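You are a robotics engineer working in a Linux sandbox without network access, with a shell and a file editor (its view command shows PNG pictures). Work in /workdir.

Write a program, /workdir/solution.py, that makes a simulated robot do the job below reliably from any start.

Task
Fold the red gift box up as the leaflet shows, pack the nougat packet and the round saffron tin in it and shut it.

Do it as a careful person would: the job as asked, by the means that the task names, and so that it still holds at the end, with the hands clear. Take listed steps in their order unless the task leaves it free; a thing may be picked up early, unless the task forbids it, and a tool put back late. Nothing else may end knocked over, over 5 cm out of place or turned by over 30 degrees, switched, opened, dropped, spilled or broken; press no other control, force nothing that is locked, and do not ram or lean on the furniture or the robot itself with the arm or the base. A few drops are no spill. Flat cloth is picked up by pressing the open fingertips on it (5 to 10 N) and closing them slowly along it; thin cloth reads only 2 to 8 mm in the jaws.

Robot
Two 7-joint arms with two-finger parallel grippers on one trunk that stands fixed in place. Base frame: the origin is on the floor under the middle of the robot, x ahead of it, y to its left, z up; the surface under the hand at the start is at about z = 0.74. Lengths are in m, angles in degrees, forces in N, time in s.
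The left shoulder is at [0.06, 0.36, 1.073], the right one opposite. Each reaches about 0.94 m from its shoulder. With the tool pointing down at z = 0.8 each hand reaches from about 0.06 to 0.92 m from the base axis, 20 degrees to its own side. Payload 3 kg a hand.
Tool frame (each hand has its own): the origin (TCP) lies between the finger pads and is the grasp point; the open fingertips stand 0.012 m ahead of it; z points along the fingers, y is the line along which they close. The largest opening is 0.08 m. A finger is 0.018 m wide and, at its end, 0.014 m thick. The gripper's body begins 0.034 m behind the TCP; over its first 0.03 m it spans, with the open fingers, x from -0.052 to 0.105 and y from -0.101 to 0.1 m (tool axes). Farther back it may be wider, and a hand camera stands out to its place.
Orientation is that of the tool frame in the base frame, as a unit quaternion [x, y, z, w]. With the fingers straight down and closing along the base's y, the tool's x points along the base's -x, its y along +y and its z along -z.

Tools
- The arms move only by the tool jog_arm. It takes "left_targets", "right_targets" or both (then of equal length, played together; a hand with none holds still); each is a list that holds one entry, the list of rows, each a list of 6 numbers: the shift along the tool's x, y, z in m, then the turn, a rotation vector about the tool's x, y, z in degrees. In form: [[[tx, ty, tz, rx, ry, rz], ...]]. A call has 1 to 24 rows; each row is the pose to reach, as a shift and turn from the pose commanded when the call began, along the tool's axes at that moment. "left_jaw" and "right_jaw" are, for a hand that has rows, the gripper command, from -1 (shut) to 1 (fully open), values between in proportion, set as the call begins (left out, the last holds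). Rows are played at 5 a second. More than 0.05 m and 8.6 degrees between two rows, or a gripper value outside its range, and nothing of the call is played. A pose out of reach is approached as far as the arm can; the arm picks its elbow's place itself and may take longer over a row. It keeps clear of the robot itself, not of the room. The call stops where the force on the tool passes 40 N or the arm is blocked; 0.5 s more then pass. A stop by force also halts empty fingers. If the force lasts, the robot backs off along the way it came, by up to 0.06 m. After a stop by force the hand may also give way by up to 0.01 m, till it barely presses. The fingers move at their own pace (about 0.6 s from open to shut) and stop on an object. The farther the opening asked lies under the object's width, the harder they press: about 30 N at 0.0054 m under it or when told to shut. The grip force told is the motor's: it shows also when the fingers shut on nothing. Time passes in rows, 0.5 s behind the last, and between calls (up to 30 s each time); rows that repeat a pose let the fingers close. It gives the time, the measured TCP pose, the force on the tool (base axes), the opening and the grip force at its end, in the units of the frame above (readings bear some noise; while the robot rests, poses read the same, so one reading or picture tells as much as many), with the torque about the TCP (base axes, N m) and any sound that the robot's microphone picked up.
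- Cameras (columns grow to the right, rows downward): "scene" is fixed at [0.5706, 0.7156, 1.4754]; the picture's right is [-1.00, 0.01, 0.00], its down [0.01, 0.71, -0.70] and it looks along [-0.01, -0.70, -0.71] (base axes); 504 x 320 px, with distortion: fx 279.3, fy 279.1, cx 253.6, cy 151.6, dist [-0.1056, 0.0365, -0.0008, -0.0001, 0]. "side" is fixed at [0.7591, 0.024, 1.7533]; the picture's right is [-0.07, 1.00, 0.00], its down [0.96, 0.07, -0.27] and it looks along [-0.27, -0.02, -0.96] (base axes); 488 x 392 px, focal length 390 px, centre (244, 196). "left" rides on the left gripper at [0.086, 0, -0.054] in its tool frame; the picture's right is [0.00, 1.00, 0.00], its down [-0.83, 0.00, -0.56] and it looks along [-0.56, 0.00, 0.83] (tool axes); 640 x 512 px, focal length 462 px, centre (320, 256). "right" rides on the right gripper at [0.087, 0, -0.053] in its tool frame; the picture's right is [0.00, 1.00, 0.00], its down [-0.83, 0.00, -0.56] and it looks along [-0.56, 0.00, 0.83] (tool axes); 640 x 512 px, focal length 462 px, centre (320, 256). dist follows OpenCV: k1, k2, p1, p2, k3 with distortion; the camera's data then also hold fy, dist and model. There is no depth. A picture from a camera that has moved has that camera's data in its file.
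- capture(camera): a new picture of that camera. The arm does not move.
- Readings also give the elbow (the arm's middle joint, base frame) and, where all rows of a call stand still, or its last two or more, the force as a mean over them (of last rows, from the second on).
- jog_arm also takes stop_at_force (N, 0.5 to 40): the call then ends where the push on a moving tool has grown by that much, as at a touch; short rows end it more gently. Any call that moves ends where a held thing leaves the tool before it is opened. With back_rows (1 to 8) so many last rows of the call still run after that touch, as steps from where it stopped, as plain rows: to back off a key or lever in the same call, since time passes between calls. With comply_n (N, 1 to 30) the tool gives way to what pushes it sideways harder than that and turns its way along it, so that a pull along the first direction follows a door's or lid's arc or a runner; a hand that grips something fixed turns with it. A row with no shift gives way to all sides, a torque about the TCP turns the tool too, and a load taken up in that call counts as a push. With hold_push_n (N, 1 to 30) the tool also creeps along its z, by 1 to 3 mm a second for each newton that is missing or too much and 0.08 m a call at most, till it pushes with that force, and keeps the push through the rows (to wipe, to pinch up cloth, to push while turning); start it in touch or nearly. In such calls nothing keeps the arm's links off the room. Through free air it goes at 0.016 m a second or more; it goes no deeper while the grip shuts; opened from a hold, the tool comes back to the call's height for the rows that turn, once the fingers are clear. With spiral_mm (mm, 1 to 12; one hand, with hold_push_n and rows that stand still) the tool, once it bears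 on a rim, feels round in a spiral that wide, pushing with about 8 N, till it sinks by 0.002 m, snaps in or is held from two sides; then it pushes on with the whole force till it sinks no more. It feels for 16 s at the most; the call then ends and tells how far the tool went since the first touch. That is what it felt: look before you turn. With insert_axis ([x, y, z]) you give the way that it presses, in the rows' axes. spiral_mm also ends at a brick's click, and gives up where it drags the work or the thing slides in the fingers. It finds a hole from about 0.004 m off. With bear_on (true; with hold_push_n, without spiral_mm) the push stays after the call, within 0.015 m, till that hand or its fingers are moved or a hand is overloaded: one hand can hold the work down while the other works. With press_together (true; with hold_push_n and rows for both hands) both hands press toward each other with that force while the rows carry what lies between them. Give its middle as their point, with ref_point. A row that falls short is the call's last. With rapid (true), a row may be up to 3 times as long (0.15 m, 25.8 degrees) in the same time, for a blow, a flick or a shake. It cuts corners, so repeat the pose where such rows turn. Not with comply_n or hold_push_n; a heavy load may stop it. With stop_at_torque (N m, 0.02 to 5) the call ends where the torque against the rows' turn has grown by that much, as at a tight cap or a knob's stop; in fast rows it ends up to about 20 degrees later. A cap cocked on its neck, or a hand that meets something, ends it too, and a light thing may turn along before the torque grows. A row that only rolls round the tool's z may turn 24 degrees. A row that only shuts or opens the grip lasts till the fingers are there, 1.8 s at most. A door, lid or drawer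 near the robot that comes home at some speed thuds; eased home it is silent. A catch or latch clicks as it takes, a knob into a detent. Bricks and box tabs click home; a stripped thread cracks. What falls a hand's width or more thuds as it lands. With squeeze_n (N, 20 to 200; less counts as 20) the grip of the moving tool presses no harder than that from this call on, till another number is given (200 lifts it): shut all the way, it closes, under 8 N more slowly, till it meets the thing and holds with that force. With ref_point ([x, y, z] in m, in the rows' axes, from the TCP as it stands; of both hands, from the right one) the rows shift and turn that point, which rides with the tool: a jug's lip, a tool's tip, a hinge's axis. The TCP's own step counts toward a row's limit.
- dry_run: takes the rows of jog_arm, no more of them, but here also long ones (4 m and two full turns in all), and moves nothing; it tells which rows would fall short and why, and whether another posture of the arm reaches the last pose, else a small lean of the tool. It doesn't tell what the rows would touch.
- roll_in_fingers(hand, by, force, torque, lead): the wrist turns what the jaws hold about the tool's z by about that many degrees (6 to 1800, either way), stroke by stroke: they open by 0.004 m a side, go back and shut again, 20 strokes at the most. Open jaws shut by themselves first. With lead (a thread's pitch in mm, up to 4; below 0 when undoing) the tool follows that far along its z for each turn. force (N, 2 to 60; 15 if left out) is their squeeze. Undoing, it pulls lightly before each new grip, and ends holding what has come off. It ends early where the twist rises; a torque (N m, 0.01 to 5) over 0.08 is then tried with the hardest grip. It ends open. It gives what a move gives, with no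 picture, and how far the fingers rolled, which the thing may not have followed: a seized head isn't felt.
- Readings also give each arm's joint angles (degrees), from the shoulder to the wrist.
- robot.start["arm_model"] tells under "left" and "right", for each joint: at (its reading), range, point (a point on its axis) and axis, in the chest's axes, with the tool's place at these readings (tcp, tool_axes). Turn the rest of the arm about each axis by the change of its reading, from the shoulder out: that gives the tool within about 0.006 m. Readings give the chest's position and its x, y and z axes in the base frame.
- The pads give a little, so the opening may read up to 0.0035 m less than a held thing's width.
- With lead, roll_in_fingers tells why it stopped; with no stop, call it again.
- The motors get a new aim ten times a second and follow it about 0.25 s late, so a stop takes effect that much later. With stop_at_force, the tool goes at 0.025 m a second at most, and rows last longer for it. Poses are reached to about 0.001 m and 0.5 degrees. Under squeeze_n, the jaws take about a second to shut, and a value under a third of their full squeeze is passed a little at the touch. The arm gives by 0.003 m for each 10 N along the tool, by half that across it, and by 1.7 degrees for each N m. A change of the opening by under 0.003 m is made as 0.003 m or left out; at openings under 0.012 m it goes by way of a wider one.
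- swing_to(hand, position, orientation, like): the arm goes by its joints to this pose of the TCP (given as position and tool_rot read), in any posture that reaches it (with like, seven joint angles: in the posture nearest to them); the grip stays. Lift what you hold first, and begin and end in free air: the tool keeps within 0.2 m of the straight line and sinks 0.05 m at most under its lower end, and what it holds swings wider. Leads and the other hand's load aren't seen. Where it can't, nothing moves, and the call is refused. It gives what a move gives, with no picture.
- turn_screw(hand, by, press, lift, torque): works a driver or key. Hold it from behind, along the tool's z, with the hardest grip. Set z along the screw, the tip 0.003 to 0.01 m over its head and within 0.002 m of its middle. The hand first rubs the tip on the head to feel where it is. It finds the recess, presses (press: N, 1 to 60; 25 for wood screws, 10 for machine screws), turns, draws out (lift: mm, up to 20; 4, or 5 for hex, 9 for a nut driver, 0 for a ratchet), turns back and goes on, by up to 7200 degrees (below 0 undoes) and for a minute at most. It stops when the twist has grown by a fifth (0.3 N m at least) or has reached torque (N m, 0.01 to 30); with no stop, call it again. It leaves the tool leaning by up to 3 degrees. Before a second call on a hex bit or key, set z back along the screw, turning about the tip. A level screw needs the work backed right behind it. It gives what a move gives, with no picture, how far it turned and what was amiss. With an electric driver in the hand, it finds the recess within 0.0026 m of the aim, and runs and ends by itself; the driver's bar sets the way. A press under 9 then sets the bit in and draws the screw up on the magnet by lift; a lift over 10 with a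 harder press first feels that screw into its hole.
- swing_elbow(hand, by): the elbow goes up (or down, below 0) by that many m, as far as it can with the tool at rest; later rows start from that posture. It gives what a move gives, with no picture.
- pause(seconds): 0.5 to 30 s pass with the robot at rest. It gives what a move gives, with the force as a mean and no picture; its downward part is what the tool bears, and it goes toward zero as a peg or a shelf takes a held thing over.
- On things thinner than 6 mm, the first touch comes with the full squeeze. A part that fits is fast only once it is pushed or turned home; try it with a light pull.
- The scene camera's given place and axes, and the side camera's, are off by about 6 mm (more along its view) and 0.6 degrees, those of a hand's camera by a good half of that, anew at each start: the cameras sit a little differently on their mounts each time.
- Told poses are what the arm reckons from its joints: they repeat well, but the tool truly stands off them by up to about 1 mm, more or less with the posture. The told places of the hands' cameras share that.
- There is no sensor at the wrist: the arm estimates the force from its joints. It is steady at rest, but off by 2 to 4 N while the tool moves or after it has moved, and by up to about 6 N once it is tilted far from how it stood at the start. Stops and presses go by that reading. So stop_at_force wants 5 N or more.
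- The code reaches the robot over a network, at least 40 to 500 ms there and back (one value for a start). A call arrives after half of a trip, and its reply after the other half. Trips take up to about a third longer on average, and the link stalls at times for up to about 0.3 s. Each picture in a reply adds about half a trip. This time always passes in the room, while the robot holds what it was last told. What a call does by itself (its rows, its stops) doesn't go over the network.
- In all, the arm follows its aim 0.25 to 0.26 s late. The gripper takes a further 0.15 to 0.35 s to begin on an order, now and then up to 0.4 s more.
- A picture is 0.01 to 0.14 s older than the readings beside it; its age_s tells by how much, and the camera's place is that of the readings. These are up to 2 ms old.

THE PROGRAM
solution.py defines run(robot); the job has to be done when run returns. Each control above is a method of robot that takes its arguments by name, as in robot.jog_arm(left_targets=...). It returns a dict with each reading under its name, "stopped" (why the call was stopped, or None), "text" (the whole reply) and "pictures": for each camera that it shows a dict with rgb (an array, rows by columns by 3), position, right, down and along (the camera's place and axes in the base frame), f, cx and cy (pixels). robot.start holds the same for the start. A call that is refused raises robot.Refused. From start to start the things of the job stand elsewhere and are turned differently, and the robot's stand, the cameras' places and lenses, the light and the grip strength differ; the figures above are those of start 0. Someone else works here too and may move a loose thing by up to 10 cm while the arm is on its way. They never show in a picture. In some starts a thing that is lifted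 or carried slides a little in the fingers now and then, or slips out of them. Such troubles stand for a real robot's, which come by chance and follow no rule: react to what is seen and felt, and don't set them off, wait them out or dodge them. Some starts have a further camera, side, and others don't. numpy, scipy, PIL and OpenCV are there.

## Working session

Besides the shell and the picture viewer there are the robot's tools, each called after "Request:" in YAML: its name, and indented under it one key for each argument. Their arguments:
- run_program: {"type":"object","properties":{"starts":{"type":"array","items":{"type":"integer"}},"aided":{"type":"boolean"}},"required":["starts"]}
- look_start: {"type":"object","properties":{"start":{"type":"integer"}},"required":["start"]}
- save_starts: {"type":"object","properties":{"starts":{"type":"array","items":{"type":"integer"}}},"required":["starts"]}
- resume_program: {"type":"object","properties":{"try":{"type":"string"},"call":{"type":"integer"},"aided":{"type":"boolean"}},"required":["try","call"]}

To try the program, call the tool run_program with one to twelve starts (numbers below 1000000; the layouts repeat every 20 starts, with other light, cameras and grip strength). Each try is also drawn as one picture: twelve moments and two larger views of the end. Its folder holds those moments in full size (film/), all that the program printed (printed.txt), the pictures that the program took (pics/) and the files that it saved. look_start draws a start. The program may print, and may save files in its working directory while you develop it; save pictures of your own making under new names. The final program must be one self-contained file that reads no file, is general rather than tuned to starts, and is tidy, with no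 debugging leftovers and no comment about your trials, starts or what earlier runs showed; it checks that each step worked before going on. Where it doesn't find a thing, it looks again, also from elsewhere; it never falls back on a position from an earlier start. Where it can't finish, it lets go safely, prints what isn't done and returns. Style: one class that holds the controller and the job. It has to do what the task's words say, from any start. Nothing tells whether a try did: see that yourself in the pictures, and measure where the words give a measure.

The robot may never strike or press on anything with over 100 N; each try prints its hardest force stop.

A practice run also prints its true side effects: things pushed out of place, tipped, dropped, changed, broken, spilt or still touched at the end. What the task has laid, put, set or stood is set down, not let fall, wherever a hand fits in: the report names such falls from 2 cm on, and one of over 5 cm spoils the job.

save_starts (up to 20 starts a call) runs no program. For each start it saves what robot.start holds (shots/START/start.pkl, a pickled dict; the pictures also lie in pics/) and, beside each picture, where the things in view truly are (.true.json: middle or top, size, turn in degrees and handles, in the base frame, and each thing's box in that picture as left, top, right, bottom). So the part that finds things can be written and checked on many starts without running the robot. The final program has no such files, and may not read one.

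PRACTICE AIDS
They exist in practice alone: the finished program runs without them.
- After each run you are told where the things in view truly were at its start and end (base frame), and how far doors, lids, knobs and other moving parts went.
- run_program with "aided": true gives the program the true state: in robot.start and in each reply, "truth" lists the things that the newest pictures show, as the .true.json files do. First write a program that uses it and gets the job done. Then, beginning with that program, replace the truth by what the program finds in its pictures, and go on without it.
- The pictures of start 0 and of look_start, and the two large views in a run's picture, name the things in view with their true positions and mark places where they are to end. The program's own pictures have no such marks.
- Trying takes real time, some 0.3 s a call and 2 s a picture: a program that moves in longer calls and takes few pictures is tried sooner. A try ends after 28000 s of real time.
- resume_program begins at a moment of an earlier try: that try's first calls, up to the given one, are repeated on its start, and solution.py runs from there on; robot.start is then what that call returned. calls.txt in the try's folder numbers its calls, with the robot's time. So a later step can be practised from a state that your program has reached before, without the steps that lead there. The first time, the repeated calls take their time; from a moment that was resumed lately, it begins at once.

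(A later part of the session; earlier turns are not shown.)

```bash
cd /workdir && cat src/e_hold.py src/f_walls.py src/g_sides.py dev/h.py dev/build.py
```

```text
    # ---- Holding and sliding the box ----

    def hold_base(self):
        """The left hand presses on the base, out of the front wall's way."""
        rotation = fingers_down(90, 24)

        def over(z):
            return self.touching((0, 44, z), rotation, DOWN)

        self.go(LEFT, self.pose((0, 45, 110), rotation), over(8), jaw=60)
        self.press(LEFT, over, 21)

    def hold_panel(self, hand):
        """A hand presses on the flat side panel of its side."""
        rotation = mirrored(hand, 0, 14)

        def over(z):
            return self.touching((hand * 172, 0, z), rotation, DOWN)

        self.go(hand, self.pose((hand * 190, -10, 110), rotation), over(8), jaw=76)
        self.press(hand, over, 22)

    def hold_rim(self, hand):
        """A hand presses on the top of its side wall, leaning out of the wing's way."""
        rotation = mirrored(hand, 0, 45)

        def over(z):
            return self.pose((hand * 82, 0, 66 + z), rotation, (-9, 0, TIP))

        self.go(hand, self.pose((hand * 140, 0, 130), rotation), over(10), jaw=76)
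        self.press(hand, over, 13)

    def stop_pressing(self, hand):
        self.go(hand, self.shifted(hand, (0, 0, 20)), self.shifted(hand, (hand * 30, 0, 115)))

    def at_front_wall(self, hand, y=-57, z=50, x=45, frame=None):
        return self.pose((hand * x, y, z), mirrored(hand, 0, 22), (0, 0, 0), frame)

    def holds_card(self, hand):
        return 0.9 < self.opening(hand) < 4.5

    def pinch_front(self, hand):
        """A hand takes the front wall between its fingers, which also sets that wall upright."""
        self.go(hand, self.at_front_wall(hand, -70, 130, 170), self.at_front_wall(hand, -66, 100),
                self.at_front_wall(hand, -64, 50), jaw=40)
        self.go(hand, *[self.at_front_wall(hand)] * 2, jaw=16, step=3)
        self.set_jaw(hand, 8, rows=2)
        self.set_jaw(hand, 0, squeeze_n=30)
        self.go(hand, self.at_front_wall(hand, z=48), step=1)
        if not self.holds_card(hand):
            raise Trouble("the front wall is not between the fingers")

    def release_front(self, hand):
        self.go(hand, *[self.at_front_wall(hand)] * 4, self.at_front_wall(hand, -60, 100),
                self.at_front_wall(hand, -70, 130, 170), jaw=28)

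    def slide(self, goal, grip):
        """The left hand, posed by grip in each frame, slides the box; the right keeps beside it."""
        start = np.array(self.box)
        places = [start + share * (goal - start) for share in np.linspace(0, 1, 9)[1:]]
        beside, rotation = to_frame(start, self.aim[RIGHT][0]), about_z(-start[2]) @ self.aim[RIGHT][1]
        self.move({LEFT: [grip(place) for place in places],
                   RIGHT: [self.pose(beside, rotation, (0, 0, 0), place) for place in places]},
                  step=10, turn=4)
        self.box = goal

    def slide_by_front(self, goal):
        self.slide(goal, lambda place: self.at_front_wall(LEFT, frame=place))
        self.go(LEFT, self.at_front_wall(LEFT, z=48))

    # ---- Front and back wall, ears ----

    def lift_edge(self, hand, rotation, hinge, outward, length, top=90, lean=0):
        """Feels for the free edge of a flat flap and raises it with the back of a finger.

        A first push on the edge bends the crease a little; the second gets well under the edge.
        """
        outward = np.array([*outward, 0.0])
        axis = np.cross((0, 0, 1), outward)
        back = -np.sign(rotation[:, 1] @ outward)

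        def finger(distance, z, up=0, tilt=0):
            return self.pose((*hinge, z) + distance * outward, turned(axis, tilt - 1.5) @ rotation,
                             (0, back * (THICK + 0.26 * up), TIP - up))

        def bitten(angle):
            c, s = cos_sin(angle)
            return finger((radius + np.interp(angle, (25, 50), (0, 1))) * c, 1.5 + radius * s, 6,
                          np.interp(angle, (25, 65), (0, lean)))

        self.go(hand, finger(length + 12, 5))
        self.go(hand, finger(length + 12, -1.5), step=1.5)
        low = self.measured(hand)[0][2] - finger(length, 0)[0][2] + 0.2
        self.go(hand, finger(length + 12, low), finger(length + 7, low), step=2)
        free = self.force(hand) @ outward
        for distance in np.arange(length + 6, length - 7, -1):
            self.go(hand, finger(distance, low))
            push = self.force(hand) @ outward - free
            if push > 3:
                length = distance + push / 3
                break
        radius = length - 2.5
        middle = np.multiply((*hinge, 0), np.abs(outward))
        beneath = np.array([middle + u * outward + v * axis
                            for u in range(30, 49, 6) for v in range(-36, 37, 12)])
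        for _ in range(4):
            arc = [cos_sin(angle) for angle in (0, 2, 5, 9, 14, 20, 26) + (32,) * 13]
            self.go(hand, finger(radius + 0.5, low), *[finger(radius * c, low + radius * s) for c, s in arc])
            self.go(hand, finger(length + 6, low + radius / 2 - 2), finger(length + 8, low + 4),
                    finger(length + 7, low + 0.5), step=8)
            self.go(hand, finger(length + 2, low + 0.5),
                    bitten(np.degrees(np.arcsin((low + 5) / radius))), step=2)
            self.go(hand, *[bitten(a) for a in (9, 13, 19, 26, 33, *range(40, top + 1, 10))], step=12)
            if self.bare(hand, beneath):
                return
            self.go(hand, finger(length + 12, 65), finger(length + 12, 5))
            self.go(hand, finger(length + 7, low), step=1.5)
            radius -= 0.5
        raise Trouble("a flap does not come up from the table")

    def fold_front_wall(self):
        """Raises the front wall and creases it far over, so that it springs back to upright."""
        def pushing(angle, radius=46, swivel=1, rise=0):
            c, s = cos_sin(angle)
            rotation = about_x(np.interp(angle, (70, 130), (10, 15))) @ fingers_down(-90 * swivel)
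            return self.touching((27, -57 - radius * c, 1 + radius * s + rise), rotation, (0, 1, 0))

        self.swing(LEFT, self.pose((0, 60, 200), fingers_down(90, 20)), POSTURE[LEFT])
        self.swing(RIGHT, self.pose((27, -140, 200), fingers_down(0)), POSTURE[RIGHT])
        self.hold_base()
        self.go(RIGHT, self.pose((27, -138, 150), fingers_down(0)), jaw=0)
        self.lift_edge(RIGHT, fingers_down(0), (27, -56), (0, -1), 60, top=70, lean=12)
        self.go(RIGHT, *[pushing(72, swivel=share) for share in np.linspace(0, 1, 10)],
                *[pushing(angle) for angle in (*range(80, 141, 10), 147)])
        self.wait(9)
        self.go(RIGHT, pushing(130), pushing(110), pushing(90), pushing(70, 50), pushing(60, 70),
                pushing(60, 70, rise=50))

    def fold_back_wall(self):
        """Takes the tuck flap and leads the lid over the box, which creases the back wall."""
        rotation = fingers_down(180)

        def tips(y, z):
            return self.pose((-15, y, z), rotation)

        def leading(wall, lid):
            (c1, s1), (c2, s2) = cos_sin(wall), cos_sin(wall + lid)
            return self.pose((-15, 56 + 62 * c1 + 110 * c2, 1 + 62 * s1 + 110 * s2),
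                             about_x(np.clip(wall - 120, 0, 20)) @ rotation, (0, 0, TIP + 22))

        self.go(LEFT, self.pose((0, 50, 60), fingers_down(90, 20)), tips(303, 100), jaw=0)
        self.set_elbow(LEFT)
        self.hold_panel(RIGHT)
        self.refit(BLANK_EDGES[BLANK_EDGES[:, 1] > -55])
        self.lift_edge(LEFT, rotation, (-15, 228), (0, 1), 53)
        self.go(LEFT, tips(275, 40), tips(298, 30), tips(298, 62), step=12)
        self.go(LEFT, tips(262, 62), tips(262, 28), tips(250, 28), tips(238, 30), tips(226, 30),
                jaw=34, step=10)
        self.set_jaw(LEFT, 0, rows=4, squeeze_n=20)
        if not self.holds_card(LEFT):
            raise Trouble("the tuck flap is not between the fingers")
        self.go(LEFT, *[leading(0, lid) for lid in (5, 15, 25)],
                *[leading(wall, 25 if wall < 120 else 20) for wall in range(10, 131, 10)],
                leading(138, 18), leading(143, 15), step=25)
        self.wait(9)
        self.go(LEFT, *[leading(wall, 18) for wall in (135, 125, 115, 105, 98)], leading(90, 15),
                leading(83, 8), step=25)
        self.go(LEFT, *[self.aim[LEFT]] * 3, self.shifted(LEFT, (0, 0, 65)),
                self.pose((-30, -70, 255), rotation), jaw=40)

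    def turn_for_ears(self):
        """The left hand slides the box by its front wall to where the ears are within reach."""
        def tips(y, z, frame=None):
            return self.pose((-30, y, z), fingers_down(180), frame=frame)

        self.set_elbow(LEFT)
        self.go(LEFT, tips(-64, 90), tips(-62, 40), jaw=40)
        self.go(LEFT, tips(-57, 40), step=3)
        self.set_jaw(LEFT, 0, rows=4, squeeze_n=20)
        if not self.holds_card(LEFT):
            raise Trouble("the front wall is not between the fingers")
        self.stop_pressing(RIGHT)
        self.slide(FOR_EARS, lambda place: tips(-57, 40.5, place))
        self.hold_panel(RIGHT)
        self.go(LEFT, *[tips(-57, 40)] * 3, tips(-77, 42), tips(-95, 42), tips(-85, 50),
                tips(-80, 100), jaw=40)

    def fold_front_ear(self, hand):
        def pushing(angle, gap=0, rise=0):
            slant = np.interp(angle, (55, 105), (1, 0))
            z = np.interp(angle, (0, 30, 60), (17, 18, 22)) + rise
            radius, off = np.interp(angle, (90, 135), (39, 41)), 1 + gap
            c, s = cos_sin(angle)
            return self.pose((hand * (83.5 + radius * c + off * s), -60 + radius * s - off * c, z),
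                             fingers_down(-90, 9 * slant, -15 * slant * hand),
                             (-HALF_FINGER * np.clip((90 - angle) / 15, -1, 1), hand * THICK, TIP))

        self.set_elbow(hand)
        self.go(hand, pushing(0, 32, 80), jaw=0)
        self.refit()
        self.go(hand, pushing(0, 32), pushing(0, 14))
        self.go(hand, *[pushing(angle) for angle in range(0, 166, 15)], step=10)
        self.wait(4)
        self.go(hand, *[pushing(angle) for angle in (150, 135, 120, *range(110, 69, -5))],
                pushing(70, 5, 80), step=15)

    def fold_back_ear(self, hand):
        """The inner face of the rear finger hooks the ear from behind, below the lid's wing."""
        def hooking(angle, radius=40, gap=0, z=28):
            c, s = cos_sin(angle)
            rotation = mirrored(hand, -min(angle, 90), np.interp(angle, (0, 20, 70), (28, 26, 12)))
            return self.pose((hand * (83.5 + radius * c + (1 + gap) * s),
                              59.5 - radius * s + (1 + gap) * c, z), rotation,
                             (-9 * np.clip((angle - 90) / 20, 0, 1), -hand * 25, TIP))

        self.set_elbow(hand)
        self.go(hand, self.pose((hand * 150, -60, 100), fingers_down(-90)), jaw=50)
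        self.refit()
        self.go(hand, self.pose((hand * 190, -50, 95), mirrored(hand, 0, 15)), hooking(0, 95, 26, 70),
                hooking(0, 85, 26), hooking(0, 42, 26), hooking(0, 42, 10))
        self.go(hand, *[hooking(a, 42 if a < 100 else 38) for a in (*range(0, 151, 15), 160)], step=10)
        self.wait(5)
        self.go(hand, *[hooking(angle) for angle in (140, 120, 110, *range(100, 69, -5))],
                hooking(70, 45, 5, 100), step=12)

    def fold_ears(self, hand):
        """One hand folds both ears of its side while the other presses on its panel."""
        self.fold_front_ear(hand)
        self.fold_back_ear(hand)
        self.stop_pressing(-hand)
        self.set_elbow(hand)
        self.hold_panel(hand)

    def straighten_walls(self):
        """Pushes the front and the back wall upright again, as the ears have levered them out."""
        def tips(y, z, face=1):
            return self.pose((-40, y, z), fingers_down(-90), (-HALF_FINGER * face, 0, TIP))

        self.set_elbow(LEFT)
        self.go(LEFT, self.pose((-150, -70, 110), fingers_down(-90)), jaw=0)
        self.refit()
        self.go(LEFT, tips(-105, 100), tips(-105, 38))
        self.go(LEFT, tips(-91, 38), tips(-59, 38), step=6)
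        self.go(LEFT, tips(-72, 38), step=1.5)
        self.go(LEFT, tips(-90, 100), tips(-70, 260), tips(185, 260, -1), tips(185, 180, -1))
        self.go(LEFT, tips(130, 185, -1), tips(100, 195, -1), tips(30, 195, -1), step=12)
        self.go(LEFT, tips(90, 195, -1), step=5)
        self.go(LEFT, tips(100, 260, -1), self.pose((-230, -20, 260), fingers_down(-90)),
                self.pose((-230, -20, 130), fingers_down(-90)))

    # ---- Side walls ----

    def fold_side_wall(self, hand):
        """Raises a side panel, rolls its inner half over the ears and clicks its tabs home."""
        rotation = fingers_down(-90)

        def finger(x, z, jaw=0, y=-3):
            return self.pose((hand * x, y, z), rotation, (0, hand * (THICK + jaw / 2), TIP))

        def curling(outer, inner, jaw):
            x, z = ((86, 1) + 61.5 * np.array(cos_sin(outer)) + 5 * np.array(cos_sin(outer + inner / 2))
                    + 45 * np.array(cos_sin(outer + inner)) + cos_sin(outer + inner - 90))
            return finger(x, z, jaw)

        def astride(x, z):
            return self.pose((hand * x, -3, z), rotation)

        self.go(hand, finger(220, 130, y=-20), jaw=0)
        self.refit(PANEL_EDGES[PANEL_EDGES[:, 0] * hand > 0])
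        self.go(hand, finger(220, 60, y=-20))
        if hand == LEFT:
            self.set_elbow(hand)
        self.lift_edge(hand, rotation, (hand * 150, -20), (hand, 0), 62, top=80)
        for jaw, angles in ((0, ((5, 78), (20, 70), (30, 66), (40, 62))), (14, ((50, 60),)),
                            (28, ((62, 58),)), (42, ((75, 60),)), (52, ((88, 68), (90, 80), (90, 90)))):
            self.go(hand, *[curling(outer, inner, jaw) for outer, inner in angles], jaw=jaw, step=12)
        for angle in (10, 35, 55, 70, 82):
            c, s = cos_sin(angle)
            jaw = 7.5 + 44 * c
            self.go(hand, *[astride(88 - jaw / 2, max(65 - 46 * s, 21))] * 2, jaw=jaw, step=8,
                    squeeze_n=20)
        self.go(hand, *[astride(84, 21)] * 8, jaw=5)
        heard = self.reading["text"]
        for newtons in (15, 30, 30, 30):
            if "click" not in heard:
                self.set_jaw(hand, None, rows=8, hold_push_n=newtons, bear_on=True)
                heard += self.reading["text"]
        self.go(hand, *[astride(84, 21)] * 4, astride(84, 125), jaw=24)
        self.swing(hand, self.pose((hand * 170, -40, 140), rotation))
        if "click" not in heard:
            raise Trouble("the tabs of a side wall do not click in")

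    def fold_left_wall(self):
        self.stop_pressing(RIGHT)
        self.refit()
        self.pinch_front(RIGHT)
        self.fold_side_wall(LEFT)

    def fold_right_wall(self):
        self.pinch_front(LEFT)
        self.release_front(RIGHT)
        self.slide_by_front(FOR_RIGHT_WALL)
        self.set_elbow(LEFT)
        self.fold_side_wall(RIGHT)
        self.slide_by_front(FOR_PACKING)
        self.release_front(LEFT)

"""Practice harness: logs the job against the truth, saves states for resuming."""
import sys,pickle,glob,os,time,traceback
sys.path.insert(0,'/workdir')
import numpy as np
import job
from job import *
np.set_printoptions(precision=1,suppress=True,linewidth=220)
SHORT={'front wall':'F','back wall':'B','lid':'lid','tuck flap':'tuck','left front ear':'LFe','right front ear':'RFe','left back ear':'LBe','right back ear':'RBe','left outer wall':'Lo','left wall top':'Lt','left inner wall':'Li','right outer wall':'Ro','right wall top':'Rt','right inner wall':'Ri','left lid wing':'Lw','right lid wing':'Rw'}
class Spy:
    def __init__(s,r): s.r=r; s.start=r.start; s.n=0; s.truth={}; s.now={}; s.Refused=r.Refused; s.see(r.start); s.worst=[999,0,0]
    def see(s,r):
        if 'truth' in r: s.now={t['name']:t for t in r['truth']}; s.truth.update(s.now)
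    def __getattr__(s,k):
        f=getattr(s.r,k)
        def g(**a):
            r=f(**a); s.n+=1; s.see(r); s.after(k,a,r); return r
        return g
class Dev(GiftBoxJob):
    verbose=True
    def __init__(s,robot,resume=None):
        spy=Spy(robot); spy.after=s.after; s.said=None; s.out=open('log.txt','w')
        if resume:
            st=pickle.load(open(glob.glob('/workdir/runs/%03d_*/state_%03d.pkl'%resume)[0],'rb')); s.__dict__.update(st); s.robot=spy; spy.n=resume[1]
        else: super().__init__(spy)
    def log(s,*a): print(*a,file=s.out,flush=True)
    def say(s,*a): s.log(*a); print(*a)
    def state(s):
        b=s.robot.truth.get('red gift box'); o=''
        if b and s.box is not None:
            e=to_frame(s.box,(np.array(b['centre'])-TABLE)*1000); o='[%+.0f %+.0f %+.0f%s] '%(e[0],e[1],wrapped(b['yaw']-s.box[2]),' tilt%d'%b['tilt'] if b['tilt'] else '')
        for k,v in SHORT.items():
            t=s.robot.truth.get('red gift box '+k)
            if t and abs(t['now'])>2.5: o+='%s=%.0f '%(v,t['now'])
        return o
    def after(s,k,a,r):
        f=sys._getframe(2); names=[]
        while f and len(names)<3:
            if f.f_code.co_filename.endswith('job.py') and f.f_code.co_name not in('move','go','set_jaw','look','wait','<listcomp>'): names.append('%s:%d'%(f.f_code.co_name,f.f_lineno))
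            f=f.f_back
        o='#%d %s %s'%(s.robot.n,k[:5],names[0] if names else '')
        if k=='capture': o+=' '+a['camera']
        else:
            s.reading=r
            for h in NAME:
                if NAME[h]+'_targets' in a or a.get('hand')==NAME[h]:
                    q=r[NAME[h]+'_joint angles']; F=s.force(h) if s.box is not None else np.zeros(3)
                    o+=' | %s p%s F%s w%.0f q4 %.0f q6 %.0f q7 %.0f'%(NAME[h][0],to_frame(s.box or (0,0,0),s.measured(h)[0]).round().astype(int),F.round().astype(int),s.opening(h),q[3],q[5],q[6])
            for l in r['text'].split('\n'):
                if not l.startswith(('t:','left_','right_','chest','left joints','right joints','stops so far')): o+='\n   >> '+l[:250]
            if r['stopped'] and 'left the tool' not in r['stopped']: print('STOP',s.robot.n,names,r['stopped'][:90])
        st=s.state()
        if st!=s.said: o+='\n      '+st
        s.said=st; s.log(o)
    def mark(s,tag):
        pickle.dump({k:v for k,v in s.__dict__.items() if k not in('robot','out')},open('state_%03d.pkl'%s.robot.n,'wb'))
        s.say('== %d t%.0f %s %s'%(s.robot.n,s.reading['t'],tag,s.state()))
    def fit_box(s,*a,**k):
        n=super().fit_box(*a,**k); s.log('   fit',n,np.array(s.box),s.state()[:14],*['%s %s'%(c[0],np.r_[e[:3],e[3:]*10]) for c,e in s.mount_error.items() if k.get('calibrate')]); return n
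    def steps(s,*steps):
        for st in steps:
            name,*args=st if isinstance(st,tuple) else (st,)
            try: getattr(s,name)(*args)
            except Trouble as e: s.say('TROUBLE',name,e); return False
            s.mark(name+''.join(' %s'%(a,) for a in args))
        return True
import glob
open('/workdir/job.py','w').write(''.join(open(f).read() for f in sorted(glob.glob('/workdir/src/*.py'))))
```

```bash
cd /workdir && cat dev/ops.py | sed -n 150,260p; cat dev/lib.py | head -150
```

```text
    for t in np.linspace(0,1,7)[1:]:
        d.org=o0+(o1-o0)*t; d.Rb=rot('z',yaw+(to[2]-yaw)*t); P.append(d.world(grip_pose(s,z=50))); Q.append(d.world(pr))
    d.move(**{h:P+[d.world(grip_pose(s,z=48))],o:Q},world=True,step=10,turn=4,tag='slid')
def curl(d,s,y=-3):
    h=HAND[s]; R=tool(-90)
    C=lambda X,z,w: at((s*X,y,z),R,(0,s*(14+w/2),12))
    d.move(**{h:[C(*chain(f,t,45),0) for f,t in((5,78),(20,70),(30,66),(40,62))]},step=12,tag='curl 40')
    for w,way in((14,((50,60),)),(28,((62,58),)),(42,((75,60),)),(52,((88,68),(90,80),(90,90)))):
        d.move(**{h:[C(*chain(f,t,45),w) for f,t in way],h+'_jaw':w/40-1},step=12,tag='curl %d %d'%way[-1])
def tuckwall(d,s,y=-3,first=(10,35,55,70,82)):
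    h=HAND[s]; R=tool(-90)
    for a in first:
        X=81-44*cs(a)[0]; z=max(65-46*cs(a)[1],21); w=88.5-X
        d.move(**{h:[at((s*(88-w/2),y,z),R)]*2,h+'_jaw':w/40-1},step=8,squeeze_n=20,tag='a%d'%a)
    P=at((s*84,y,21),R)
    d.move(**{h:[P]*8,h+'_jaw':5/40-1},tag='w')
    for f in(15,30,30,30):
        d.move(**{h:[d.here(h)]*8},hold_push_n=f,bear_on=True,tag='f%d'%f)
        if 'click' in d.last['text']: break
    d.move(**{h:[P]*4+[at((s*84,y,125),R)],h+'_jaw':-.4},tag='up')
    swing(d,h,at((s*170,-40,140),R),d.last[h+'_joint angles'])
def sidelift(d,s,y=-20):
    h=HAND[s]; w=0; R=tool(-90)
    C=lambda X,z: at((s*X,y,z),R,(0,s*(14+w/2),12))
    d.move(**{h:[C(220,130),C(220,60)],h+'_jaw':w/40-1},quiet=True)
    if s<0: elbow(d,h,1.21)
    edge(d,h,R,(s*150,y),(s,0,0),60.5,80,w)

def pack(d,name,x,y,roll,ztip,width,grip=9,off=0):
    lean=5
    def W(dz):
        t=d.truth[name]; c=np.array(t['centre']); a=t['yaw'] if 'noug' in name else 180
        a=(a-90)%180+90; R=tool(a,lean); c[:2]+=np.array(cs(a))*off/1000; c[2]=.749+grip/1000+dz
        return c-R[:,2]*.012,R
    for i in range(3):
        c=d.truth[name]['centre']
        d.move(right=[W(.09)],right_jaw=1,world=True,tag='hover'); d.snap('right')
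        if c==d.truth[name]['centre']: break
    d.move(right=[W(.03),W(0)],world=True,tag='at item')
    d.move(right=[W(0)]*6,right_jaw=-1,squeeze_n=20,world=True,tag='grip')
    d.move(right=[W(.03),W(.1)],world=True,step=25,tag='lifted')
    Rb=rot('y',roll)@tool(-90,lean); y-=off
    d.move(right=[at((250,-30,110),Rb),at((x,y-10,105),Rb),at((x,y,85),Rb),at((x,y,ztip+10),Rb)],step=25,tag='over')
    d.move(right=[at((x,y,ztip),Rb)],step=3,tag='down')
    d.move(right=[at((x,y,ztip),Rb)]*4,right_jaw=(width+5)/40-1,tag='open')
    d.move(right=[at((x,y,75),Rb),at((x,y-20,110),Rb)],step=20,tag='up'); d.snap('right')
    t=d.truth[name]; print(d.Rb.T@(t['centre']-d.org)*1000,t['yaw'],t.get('tilt'))
    d.move(right=[at((250,-30,110),Rb)],quiet=True)

def wing(d,s,gap=12,hold=5):
    h=HAND[s]; R=side(s,0,55); w=48; z=121
    def P(a,L,off=0,w=w,z=z):
        c,n=cs(a); k=np.interp(a,(70,110),(14,0))
        return at((s*(78+L*c+(1+off)*n),55-L*n+(1+off)*c,z),R,(-9,s*(w/2+k),12))
    d.move(**{h:[at((s*230,20,150),R),at((s*220,105,130),R),P(0,75,14),P(0,36,14)],h+'_jaw':w/40-1},tag='behind wing')
    d.move(**{h:[P(a,L) for a,L in((0,36),(15,37),(30,38),(45,40),(60,42),(75,42),(90,40),(105,38),(120,36),(135,34))]},step=10,tag='swept')
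    Q=lambda w: at((s*54,56.5-w/2,z),R,(-9,0,12))
    for w in(32,22,gap): d.move(**{h:[Q(w)]*2,h+'_jaw':w/40-1},squeeze_n=20,tag='w%d'%w)
    d.wait(hold)
    d.move(**{h:[Q(gap),at((s*54,50,z),R,(-9,0,12)),at((s*60,46,z),R,(-9,0,12)),at((s*100,46,z+10),R,(-9,0,12))],h+'_jaw':0},step=8,tag='off')
    d.move(**{h:[at((s*170,20,170),R)]},quiet=True)
def ledge(d,s):
    h=HAND[s]; R=side(s,0,45); P=lambda z: at((s*82,0,68.5+z),R,(-9,0,12))
    d.move(**{h:[at((s*140,0,130),R),P(8)],h+'_jaw':.9},quiet=True)
    d.move(**{h:[P(-7)]},step=1.5,tag='ledge')
def lidpoint(th,tau,rho,x=10):
    return np.array([x,56.5-110*cs(th)[1]-rho*cs(th+tau)[1],63+110*cs(th)[0]+rho*cs(th+tau)[0]])
def tuckfold(d):
    h='right'; Rx=lambda b: rot('x',b)@tool(0)
    G=lambda th,tau,rho=35: at(lidpoint(th,tau,rho),Rx(th+tau),(0,0,0))
    d.move(right=[at((170,20,270),side(1,0,25)),G(0,0,85),G(0,0)],right_jaw=.5,tag='at tuck')
    d.move(right=[G(0,0)]*2,right_jaw=-.5,quiet=True)
    d.move(right=[G(0,0)]*3,right_jaw=-1,squeeze_n=20,tag='tuck gripped')
    d.move(right=[G(-t/4,t) for t in(10,20,30,40,50,50,50,50,50,50,50,50,50,50)],tag='bent')
    C=lambda th,tau,off=(0,0,0): at(lidpoint(th,tau,54)+off,Rx(max(0,th+tau-90)),(0,40,-34))
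    d.move(right=[G(-12.5,50)]*3+[C(-3,25,(0,-22,15))],right_jaw=1,tag='open')
    for way in(((-5,35),(-8,50)),((-14,70),(-18,90)),((-20,108),(-20,125))):
        d.move(right=[C(*a) for a in way],step=10,tag='palm')
    d.wait(5)
    d.move(right=[C(-15,105),C(-8,80),C(-8,80,(0,0,65))],step=15,tag='palm off')
def close(d):
    R=tool(0)
    def C(th,tau,w,up=0):
        tl=max(np.tan(np.radians(th)),0); depth=(w-2)/(tl-np.tan(np.radians(th+tau)))
        return at(lidpoint(th,tau,0)+(0,1+depth*tl,up-depth),R,(0,-w/2,12))
    S=lambda z: at((10,98,z),R,(0,-28,12))
    d.move(right=[S(225)]*4,right_jaw=56/40-1,step=10,tag='above')
    d.move(right=[S(190),S(157)],step=8,tag='straddled')
    d.move(right=[S(157)]+[C(a,t,40) for a,t in((-8,122),(0,118),(10,116))],right_jaw=0,step=6,tag='c10')
    d.move(right=[C(20,116,40),C(30,116,40)],step=8,tag='c30')
    d.move(right=[C(34,116,46),C(41,116,46),C(48,116,46)],right_jaw=46/40-1,step=8,tag='c48')
    d.move(right=[C(52,116,56),C(58,116,56),C(63,114,56),C(68,111,56)],right_jaw=56/40-1,step=8,tag='c68')
    d.snap('right','left')
    T=lambda th: at((10,56.5-110*cs(th)[1]-3+56,63+1+(110*cs(th)[1]+3-56)/np.tan(np.radians(th))),R,(0,-28,12))
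    d.move(right=[T(a) for a in(72,76,80)],step=4,tag='in')
    d.move(right=[T(a) for a in(84,87,89)],step=2,tag='down')
    p,_=d.here('right')
    d.move(right=[(p+(0,0,60),R)],step=8,tag='up'); d.wait(2); d.snap('right')
def seat(d):
    R=tool(-90); T=lambda z: at((5,-44,z),R,(0,0,12))
    d.move(right=[T(110),T(76)],right_jaw=.2,tag='over lid')
    for z in(66,64,62,60,57,54):
        d.move(right=[T(z)]*2,step=2,tag='z%d'%z)
        if force(d,'right')[2]>12: break
    d.wait(4)
    d.move(right=[T(75),T(130)],step=20,tag='up')
import numpy as np, time, pickle
from scipy.spatial.transform import Rotation as Rot
np.set_printoptions(precision=1,suppress=True,linewidth=200)
HANDS=('left','right')
def rot(ax,deg): return Rot.from_euler(ax,deg,degrees=True).as_matrix()
DOWN=np.diag([-1.,1,-1])
SHORT={'front wall':'F','back wall':'B','lid':'lid','tuck flap':'tuck','left front ear':'LFe','right front ear':'RFe','left back ear':'LBe','right back ear':'RBe','left outer wall':'Lo','left wall top':'Lt','left inner wall':'Li','right outer wall':'Ro','right wall top':'Rt','right inner wall':'Ri','left lid wing':'Lw','right lid wing':'Rw'}
class Dev:
    showq=False
    """Poses are (p, R); p in mm in the box frame, z=0 on the table."""
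    def __init__(s, robot):
        s.r=robot; s.last=robot.start; s.n=0
        s.cmd={h:s.meas(h) for h in HANDS}
        s.org=np.array([0,0,.74]); s.Rb=np.eye(3); s.log=[]
        s.truth={}; s.see(robot.start)
        import glob,os
        k=lambda f: np.array([float(x) for x in f.split('/')[-1][:-4].split('_')])
        fs=sorted([f for f in glob.glob('/workdir/tmp/st/*.pkl') if (abs(k(f)-k(s.key()))<(3,.002,.002)).all()],key=os.path.getmtime)
        if fs and s.last['t']>0: s.cmd,s.org,s.Rb=pickle.load(open(fs[-1],'rb')); print('state restored')
        else: s.frame(); print('frame from truth')
    def key(s): return '/workdir/tmp/st/%.1f_%.4f_%.4f.pkl'%(s.last['t'],sum(s.last['left_position']),sum(s.last['right_position']))
    def save(s): pickle.dump((s.cmd,s.org,s.Rb),open(s.key(),'wb'))
    def see(s,r):
        if 'truth' in r:
            s.now={t['name']:t for t in r['truth']}; s.truth.update(s.now)
    def frame(s):
        b=s.truth['red gift box']
        yaw=b['yaw']
        s.org=np.array([*b['centre'][:2],.74]); s.Rb=rot('z',yaw)
    def meas(s,h):
        return np.array(s.last[h+'_position']),Rot.from_quat(s.last[h+'_tool_rot']).as_matrix()
    def world(s,pose): return s.org+s.Rb@np.array(pose[0],float)/1000, s.Rb@pose[1]
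    def local(s,pose): return s.Rb.T@(pose[0]-s.org)*1000, s.Rb.T@pose[1]
    def here(s,h): return s.local(s.cmd[h])
    def move(s,left=None,right=None,step=40,turn=8,tag='',world=False,quiet=False,**kw):
        ways={h:[w if world else s.world(w) for w in v] for h,v in(('left',left),('right',right)) if v is not None}
        n=max(len(v) for v in ways.values())
        for v in ways.values(): v+= [v[-1]]*(n-len(v))
        path={h:[] for h in ways}; prev={h:s.cmd[h] for h in ways}
        for i in range(n):
            rv={h:Rot.from_matrix(prev[h][1].T@ways[h][i][1]).as_rotvec(degrees=True) for h in ways}
            k=int(np.ceil(max(max(np.linalg.norm(ways[h][i][0]-prev[h][0])*1000/step,np.linalg.norm(rv[h])/turn,1e-6) for h in ways)-1e-9))
            for h in ways:
                for j in range(1,k+1):
                    path[h].append((prev[h][0]+(ways[h][i][0]-prev[h][0])*j/k,prev[h][1]@Rot.from_rotvec(rv[h]*j/k,degrees=True).as_matrix()))
                prev[h]=ways[h][i]
        N=len(path[h])
        for a in range(0,N,24):
            args=dict(kw)
            for h in ways:
                p0,R0=s.cmd[h]
                args[h+'_targets']=[[[float(x) for x in(*(R0.T@(p-p0)),*Rot.from_matrix(R0.T@R).as_rotvec(degrees=True))] for p,R in path[h][a:a+24]]]
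            s.last=s.r.jog_arm(**args); s.n+=1; s.see(s.last)
            for h in ways: s.cmd[h]=path[h][a:a+24][-1]
            if s.last['stopped']:
                s.report(tag,ways); print('   STOP',s.last['stopped'])
                if 'stop_at_force' not in kw and 'left the tool' not in s.last['stopped']: raise SystemExit
                for h in HANDS: s.cmd[h]=s.meas(h)
                return False
            s.extra(); s.save()
            if 'out of reach' in s.last['text']:
                s.report(tag,ways); s.joints(); raise SystemExit
        if not quiet: s.report(tag,ways)
        return True
    def extra(s):
        known=('t:','left_','right_','chest','left joints','right joints','stops so far')
        for l in s.last['text'].split('\n'):
            if not l.startswith(known): print('   >>',l[:300])
    def report(s,tag,hs):
        o='#%d %.0fs %s'%(s.n,s.last['t'],tag)
        for h in hs:
            p,R=s.local(s.meas(h)); c,Rc=s.local(s.cmd[h])
            o+=' | %s p%s e%s F%s w%.1f'%(h[0],p.round(0).astype(int),p-c,(s.Rb.T@s.last[h+'_force']).round(0).astype(int),s.last[h+'_grip_width']*1000)+(' q'+' '.join('%.0f'%q for q in s.last[h+'_joint angles']) if s.showq else '')
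        print(o); s.state()
    def state(s,short=None):
        b=s.now.get('red gift box'); o='      '
        if b: o+='box %s yaw%+.0f tilt%.0f '%((s.Rb.T@(b['centre']-s.org)*1000).round(0),(b['yaw']-np.degrees(np.arctan2(s.Rb[1,0],s.Rb[0,0]))+180)%360-180,b['tilt'])
        for k,v in SHORT.items():
            t=s.now.get('red gift box '+k)
            if t and abs(t['now'])>.5: o+='%s=%.0f '%(v,t['now'])
        if o!=getattr(s,'said',0): print(o)
        s.said=o
    def snap(s,*cams):
        for c in cams:
            r=s.r.capture(camera=c); s.n+=1; s.see(r); print('   pic',s.n,c)
    def wait(s,t):
        s.last=s.r.pause(seconds=t); s.n+=1; s.see(s.last); s.report('pause',())
    def joints(s):
        for h in HANDS: print('   ',h,s.last[h+'_joint angles'])
def tool(cam,tilt=0,roll=0):
    """Fingers down, camera side toward azimuth cam; tilt>0 leans the hand's body toward the camera side, roll>0 toward the tool's +y."""
    return rot('z',cam+180)@DOWN@rot('y',-tilt)@rot('x',roll)
def at(tip,R,off=(0,0,12)):
    """Pose that puts the tool point off (mm) at tip."""
    return np.array(tip,float)-R@np.array(off,float),R
def hull(w=80):
    """Corner points of fingers, body and camera, tool frame, mm."""
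    P=[(x,s*y,z) for s in(-1,1) for x in(-9,9) for y,z in((w/2,12),(w/2+14,12),(w/2+26,-34))]
    P+=[(x,y,z) for x,z in((-20,-34),(20,-34),(-32,-55),(32,-55),(-32,-100),(32,-100)) for y in(-101,101)]
    P+=[(x,y,z) for x,z in((68,-66),(104,-42),(116,-61)) for y in(-22,22)]
    return np.array(P,float)
_move=Dev.move
def checked(s,left=None,right=None,**kw):
    if not kw.get('world'):
        for h,v in(('left',left),('right',right)):
            w=kw.get(h+'_jaw'); w=s.last[h+'_grip_width']*1000 if w is None else (w+1)*40
            for p,R in v or []:
                z=(hull(w)@R.T+p)[:,2]
                if z[:12].min()<(-19 if kw.get('step',40)<=2 or kw.get('step')==None and False else -2.1) or z[12:].min()<3: print('!!! LOW',h,p,z[:12].min(),z[12:].min()); raise SystemExit('LOW %s %s %.1f %.1f'%(h,p,z[:12].min(),z[12:].min()))
    return _move(s,left=left,right=right,**kw)
Dev.move=checked
STATION=(np.array([.46,.24,.74]),-35); SECOND=(np.array([.555,.275,.74]),-85)
def station(d):
    d.org=STATION[0].copy(); d.Rb=rot('z',STATION[1])
def bring(d):
    yaw=d.truth['red gift box']['yaw']
    RL=tool(180); RR=tool(0)
    L=lambda o,z: at((-83.5-o,238+o,z),RL); R=lambda o,z: at((144+o,-72-o,z),RR)
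    d.move(left=[L(8,150),L(8,10)],right=[R(8,150),R(8,10)],left_jaw=-1,right_jaw=-1,quiet=True)
    Z=.7; d.move(left=[L(8,Z)],right=[R(8,Z)],step=1.5,tag='down')
    d.move(left=[L(0,Z)],right=[R(0,Z)],step=3,quiet=True)
    o0=d.org.copy(); P=[];Q=[]
    for t in np.linspace(0,1,13)[1:]:
        d.org=o0+(STATION[0]-o0)*t; d.Rb=rot('z',yaw+(STATION[1]-yaw)*t)
        P.append(d.world(L(0,Z))); Q.append(d.world(R(0,Z)))
    d.move(left=P,right=Q,world=True,step=4,turn=5,tag='drag')
    d.move(left=[L(3,4),L(4,100)],right=[R(3,4),R(4,100)],quiet=True)
    d.snap('side'); d.state(); d.joints()
def cs(a): a=np.radians(a); return np.cos(a),np.sin(a)
def touch(point,R,into,w=0):
    """Pose that puts the fingertips' foremost edge, seen along into, at point."""
    v=R.T@np.array(into,float); off=np.array([10.5*np.clip(v[0]*6,-1,1),(14+w/2)*np.clip(v[1]*6,-1,1),12])
    return at(point,R,off)
HAND={1:'right',-1:'left'}
def side(s,az,tilt=0,roll=0):
    """Orientation given for the right side (s=1), mirrored for the left."""
    return tool(az if s>0 else 180-az,tilt,roll*s)
def swing(d,h,pose,like):
    p,R=d.world(pose)
    d.last=d.r.swing_to(hand=h,position=[float(x) for x in p],orientation=[float(x) for x in Rot.from_matrix(R).as_quat()],like=list(like)); d.n+=1; d.see(d.last)
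    d.cmd[h]=(p,R); d.extra(); d.save(); d.report('swing',[h])
def elbow(d,h,z):
    by=z-d.last[h+'_elbow'][2]
    if abs(by)>.015: d.last=d.r.swing_elbow(hand=h,by=float(by)); d.n+=1; d.see(d.last); d.extra(); d.save(); d.report('elbow %.3f'%d.last[h+'_elbow'][2],[h])
def force(d,h): return d.Rb.T@d.last[h+'_force']
```

```bash
cd /workdir && awk '/^== 72 /{p=1} p' runs/077_start4/log.txt | awk '/^== 115 /{print; exit} {print}' | cut -c1-220
```

```text
== 72 t116 fold_front_wall [-0 +2 +1] F=85 
#73 jog_a fold_back_wall:635 | l p[-15 303 112] F[0 1 0] w0 q4 117 q6 63 q7 -6
#74 jog_a hold_panel:504 | r p[165   0  22] F[ 0 -1 -1] w76 q4 70 q6 54 q7 -105
#75 jog_a press:247 | r p[165   0  14] F[-1 -3  8] w76 q4 70 q6 54 q7 -105
#76 jog_a press:247 | r p[165   1  14] F[-2 -6 18] w76 q4 69 q6 54 q7 -105
      [+1 +2 +1] F=85 
#77 jog_a press:247 | r p[165   1  14] F[-2 -8 22] w76 q4 69 q6 54 q7 -105
#78 pause refit:362
#79 captu refit:362 left
#80 captu refit:362 right
   fit 55 [465.1 231.5 -32.8] [+2 -2 -0] F=8
#81 jog_a lift_edge:575 | l p[-15 306  17] F[ 1  0 -3] w0 q4 114 q6 57 q7 -2
      [+2 -2 -0] F=85 
#82 jog_a lift_edge:576 | l p[-15 306  12] F[0 1 0] w0 q4 113 q6 56 q7 -2
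#83 jog_a lift_edge:578 | l p[-15 301  12] F[ 0  2 -2] w0 q4 114 q6 56 q7 -1
#84 jog_a lift_edge:581 | l p[-15 301  13] F[ 0  2 -2] w0 q4 114 q6 56 q7 -1
#85 jog_a lift_edge:581 | l p[-15 299  13] F[-1  2 -2] w0 q4 114 q6 56 q7 -1
#86 jog_a lift_edge:581 | l p[-15 299  12] F[-1  2 -2] w0 q4 114 q6 56 q7 -1
#87 jog_a lift_edge:581 | l p[-15 297  13] F[-2  2 -2] w0 q4 115 q6 56 q7 -1
#88 jog_a lift_edge:581 | l p[-15 297  12] F[-1  2 -1] w0 q4 115 q6 56 q7 -0
#89 jog_a lift_edge:581 | l p[-15 296  13] F[-1  2 -2] w0 q4 115 q6 56 q7 -0
#90 jog_a lift_edge:581 | l p[-16 296  13] F[-1  5 -2] w0 q4 115 q6 56 q7 -0
#91 jog_a lift_edge:592 | l p[-18 290  40] F[-5 13 -2] w0 q4 118 q6 57 q7 0
      [+2 -4 +1] F=85 lid=6 tuck=9 
#92 jog_a lift_edge:593 | l p[-15 303  13] F[ 1  2 -2] w0 q4 114 q6 56 q7 -1
      [+3 -2 -0] F=85 
#93 jog_a lift_edge:595 | l p[-15 295  13] F[ 1  4 -3] w0 q4 115 q6 56 q7 -0
#94 jog_a lift_edge:597 | l p[-15 244  60] F[ 1  5 -2] w0 q4 124 q6 57 q7 5
      [+3 -3 +1] F=84 tuck=84 
#95 pause bare:372
#96 captu bare:372 left
#97 jog_a fold_back_wall:640 | l p[-16 297  74] F[ 1  1 -4] w0 q4 117 q6 60 q7 -4
      [+3 -3 +1] F=84 tuck=44 
#98 jog_a fold_back_wall:641 | l p[-15 226  42] F[ 0  4 -2] w34 q4 125 q6 55 q7 6
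      [+3 -3 +1] F=84 tuck=67 
#99 jog_a fold_back_wall:643 | l p[-15 226  42] F[ 0  0 -1] w2 q4 125 q6 56 q7 6
      [+3 -2 -0] F=84 tuck=88 
#100 jog_a fold_back_wall:646 | l p[-15 -31 179] F[4 3 0] w2 q4 150 q6 58 q7 31
      [+3 -3 +1 tilt1] F=84 B=96 lid=40 tuck=-45 
#101 jog_a fold_back_wall:646 | l p[ -15 -108  112] F[ 4  1 -2] w2 q4 150 q6 55 q7 58
      [+3 -1 -0 tilt1] F=84 B=134 lid=30 tuck=-54 Ro=-3 
#102 pause fold_back_wall:649
      [+3 -1 -0 tilt1] F=84 B=134 lid=31 tuck=-55 Ro=-3 
#103 jog_a fold_back_wall:650 | l p[-16  61 207] F[ 2  0 -2] w2 q4 144 q6 64 q7 17
      [+3 -1 -0] F=84 B=69 lid=30 tuck=-9 Rw=6 
#104 jog_a fold_back_wall:652 | l p[-30 -69 267] F[ 0  3 -3] w40 q4 150 q6 69 q7 30
      [+3 -1 -0] F=84 B=73 lid=18 tuck=-9 Rw=6 
== 104 t189 fold_back_wall [+3 -1 -0] F=84 B=73 lid=18 tuck=-9 Rw=6 
#105 swing set_elbow:241 | l p[-30 -69 267] F[ 2  2 -3] w40 q4 148 q6 84 q7 40
#106 jog_a turn_for_ears:661 | l p[-30 -62  51] F[ 2  3 -2] w40 q4 150 q6 65 q7 47
#107 jog_a turn_for_ears:662 | l p[-30 -56  52] F[ 1  1 -2] w40 q4 150 q6 65 q7 46
#108 jog_a turn_for_ears:663 | l p[-29 -56  52] F[1 1 0] w2 q4 150 q6 65 q7 46
      [+3 -1 -0] F=90 B=73 lid=18 tuck=-9 Rw=6 
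#109 jog_a stop_pressing:518 | r p[196  -6 117] F[ 1 -1  1] w76 q4 70 q6 63 q7 -106
#110 jog_a slide:546 | l p[-12  74  52] F[ 1  2 -2] w2 q4 140 q6 64 q7 -25 | r p[168 -74 118] F[1 2 2] w76 q4 106 q6 32 q7 -61
      [+52 +83 -52] F=90 B=73 lid=18 tuck=-9 Rw=6 
#111 jog_a hold_panel:504 | r p[165   0  23] F[1 0 2] w76 q4 97 q6 27 q7 -60
      [+2 -1 +0] F=90 B=73 lid=18 tuck=-9 Rw=6 
#112 jog_a press:247 | r p[165   0  14] F[ 2 -2  9] w76 q4 96 q6 26 q7 -60
#113 jog_a press:247 | r p[165   0  14] F[ 5 -6 21] w76 q4 96 q6 26 q7 -60
#114 jog_a press:247 | r p[165   0  14] F[ 6 -7 23] w76 q4 96 q6 27 q7 -60
      [+1 -1 +0] F=90 B=73 lid=18 tuck=-9 Rw=6 
#115 jog_a turn_for_ears:669 | l p[-30 -80 112] F[ 1  0 -1] w40 q4 146 q6 68 q7 -26
      [+1 -0 +0] F=68 B=73 lid=18 tuck=-9 Rw=6 
== 115 t213 turn_for_ears [+1 -0 +0] F=68 B=73 lid=18 tuck=-9 Rw=6 
```

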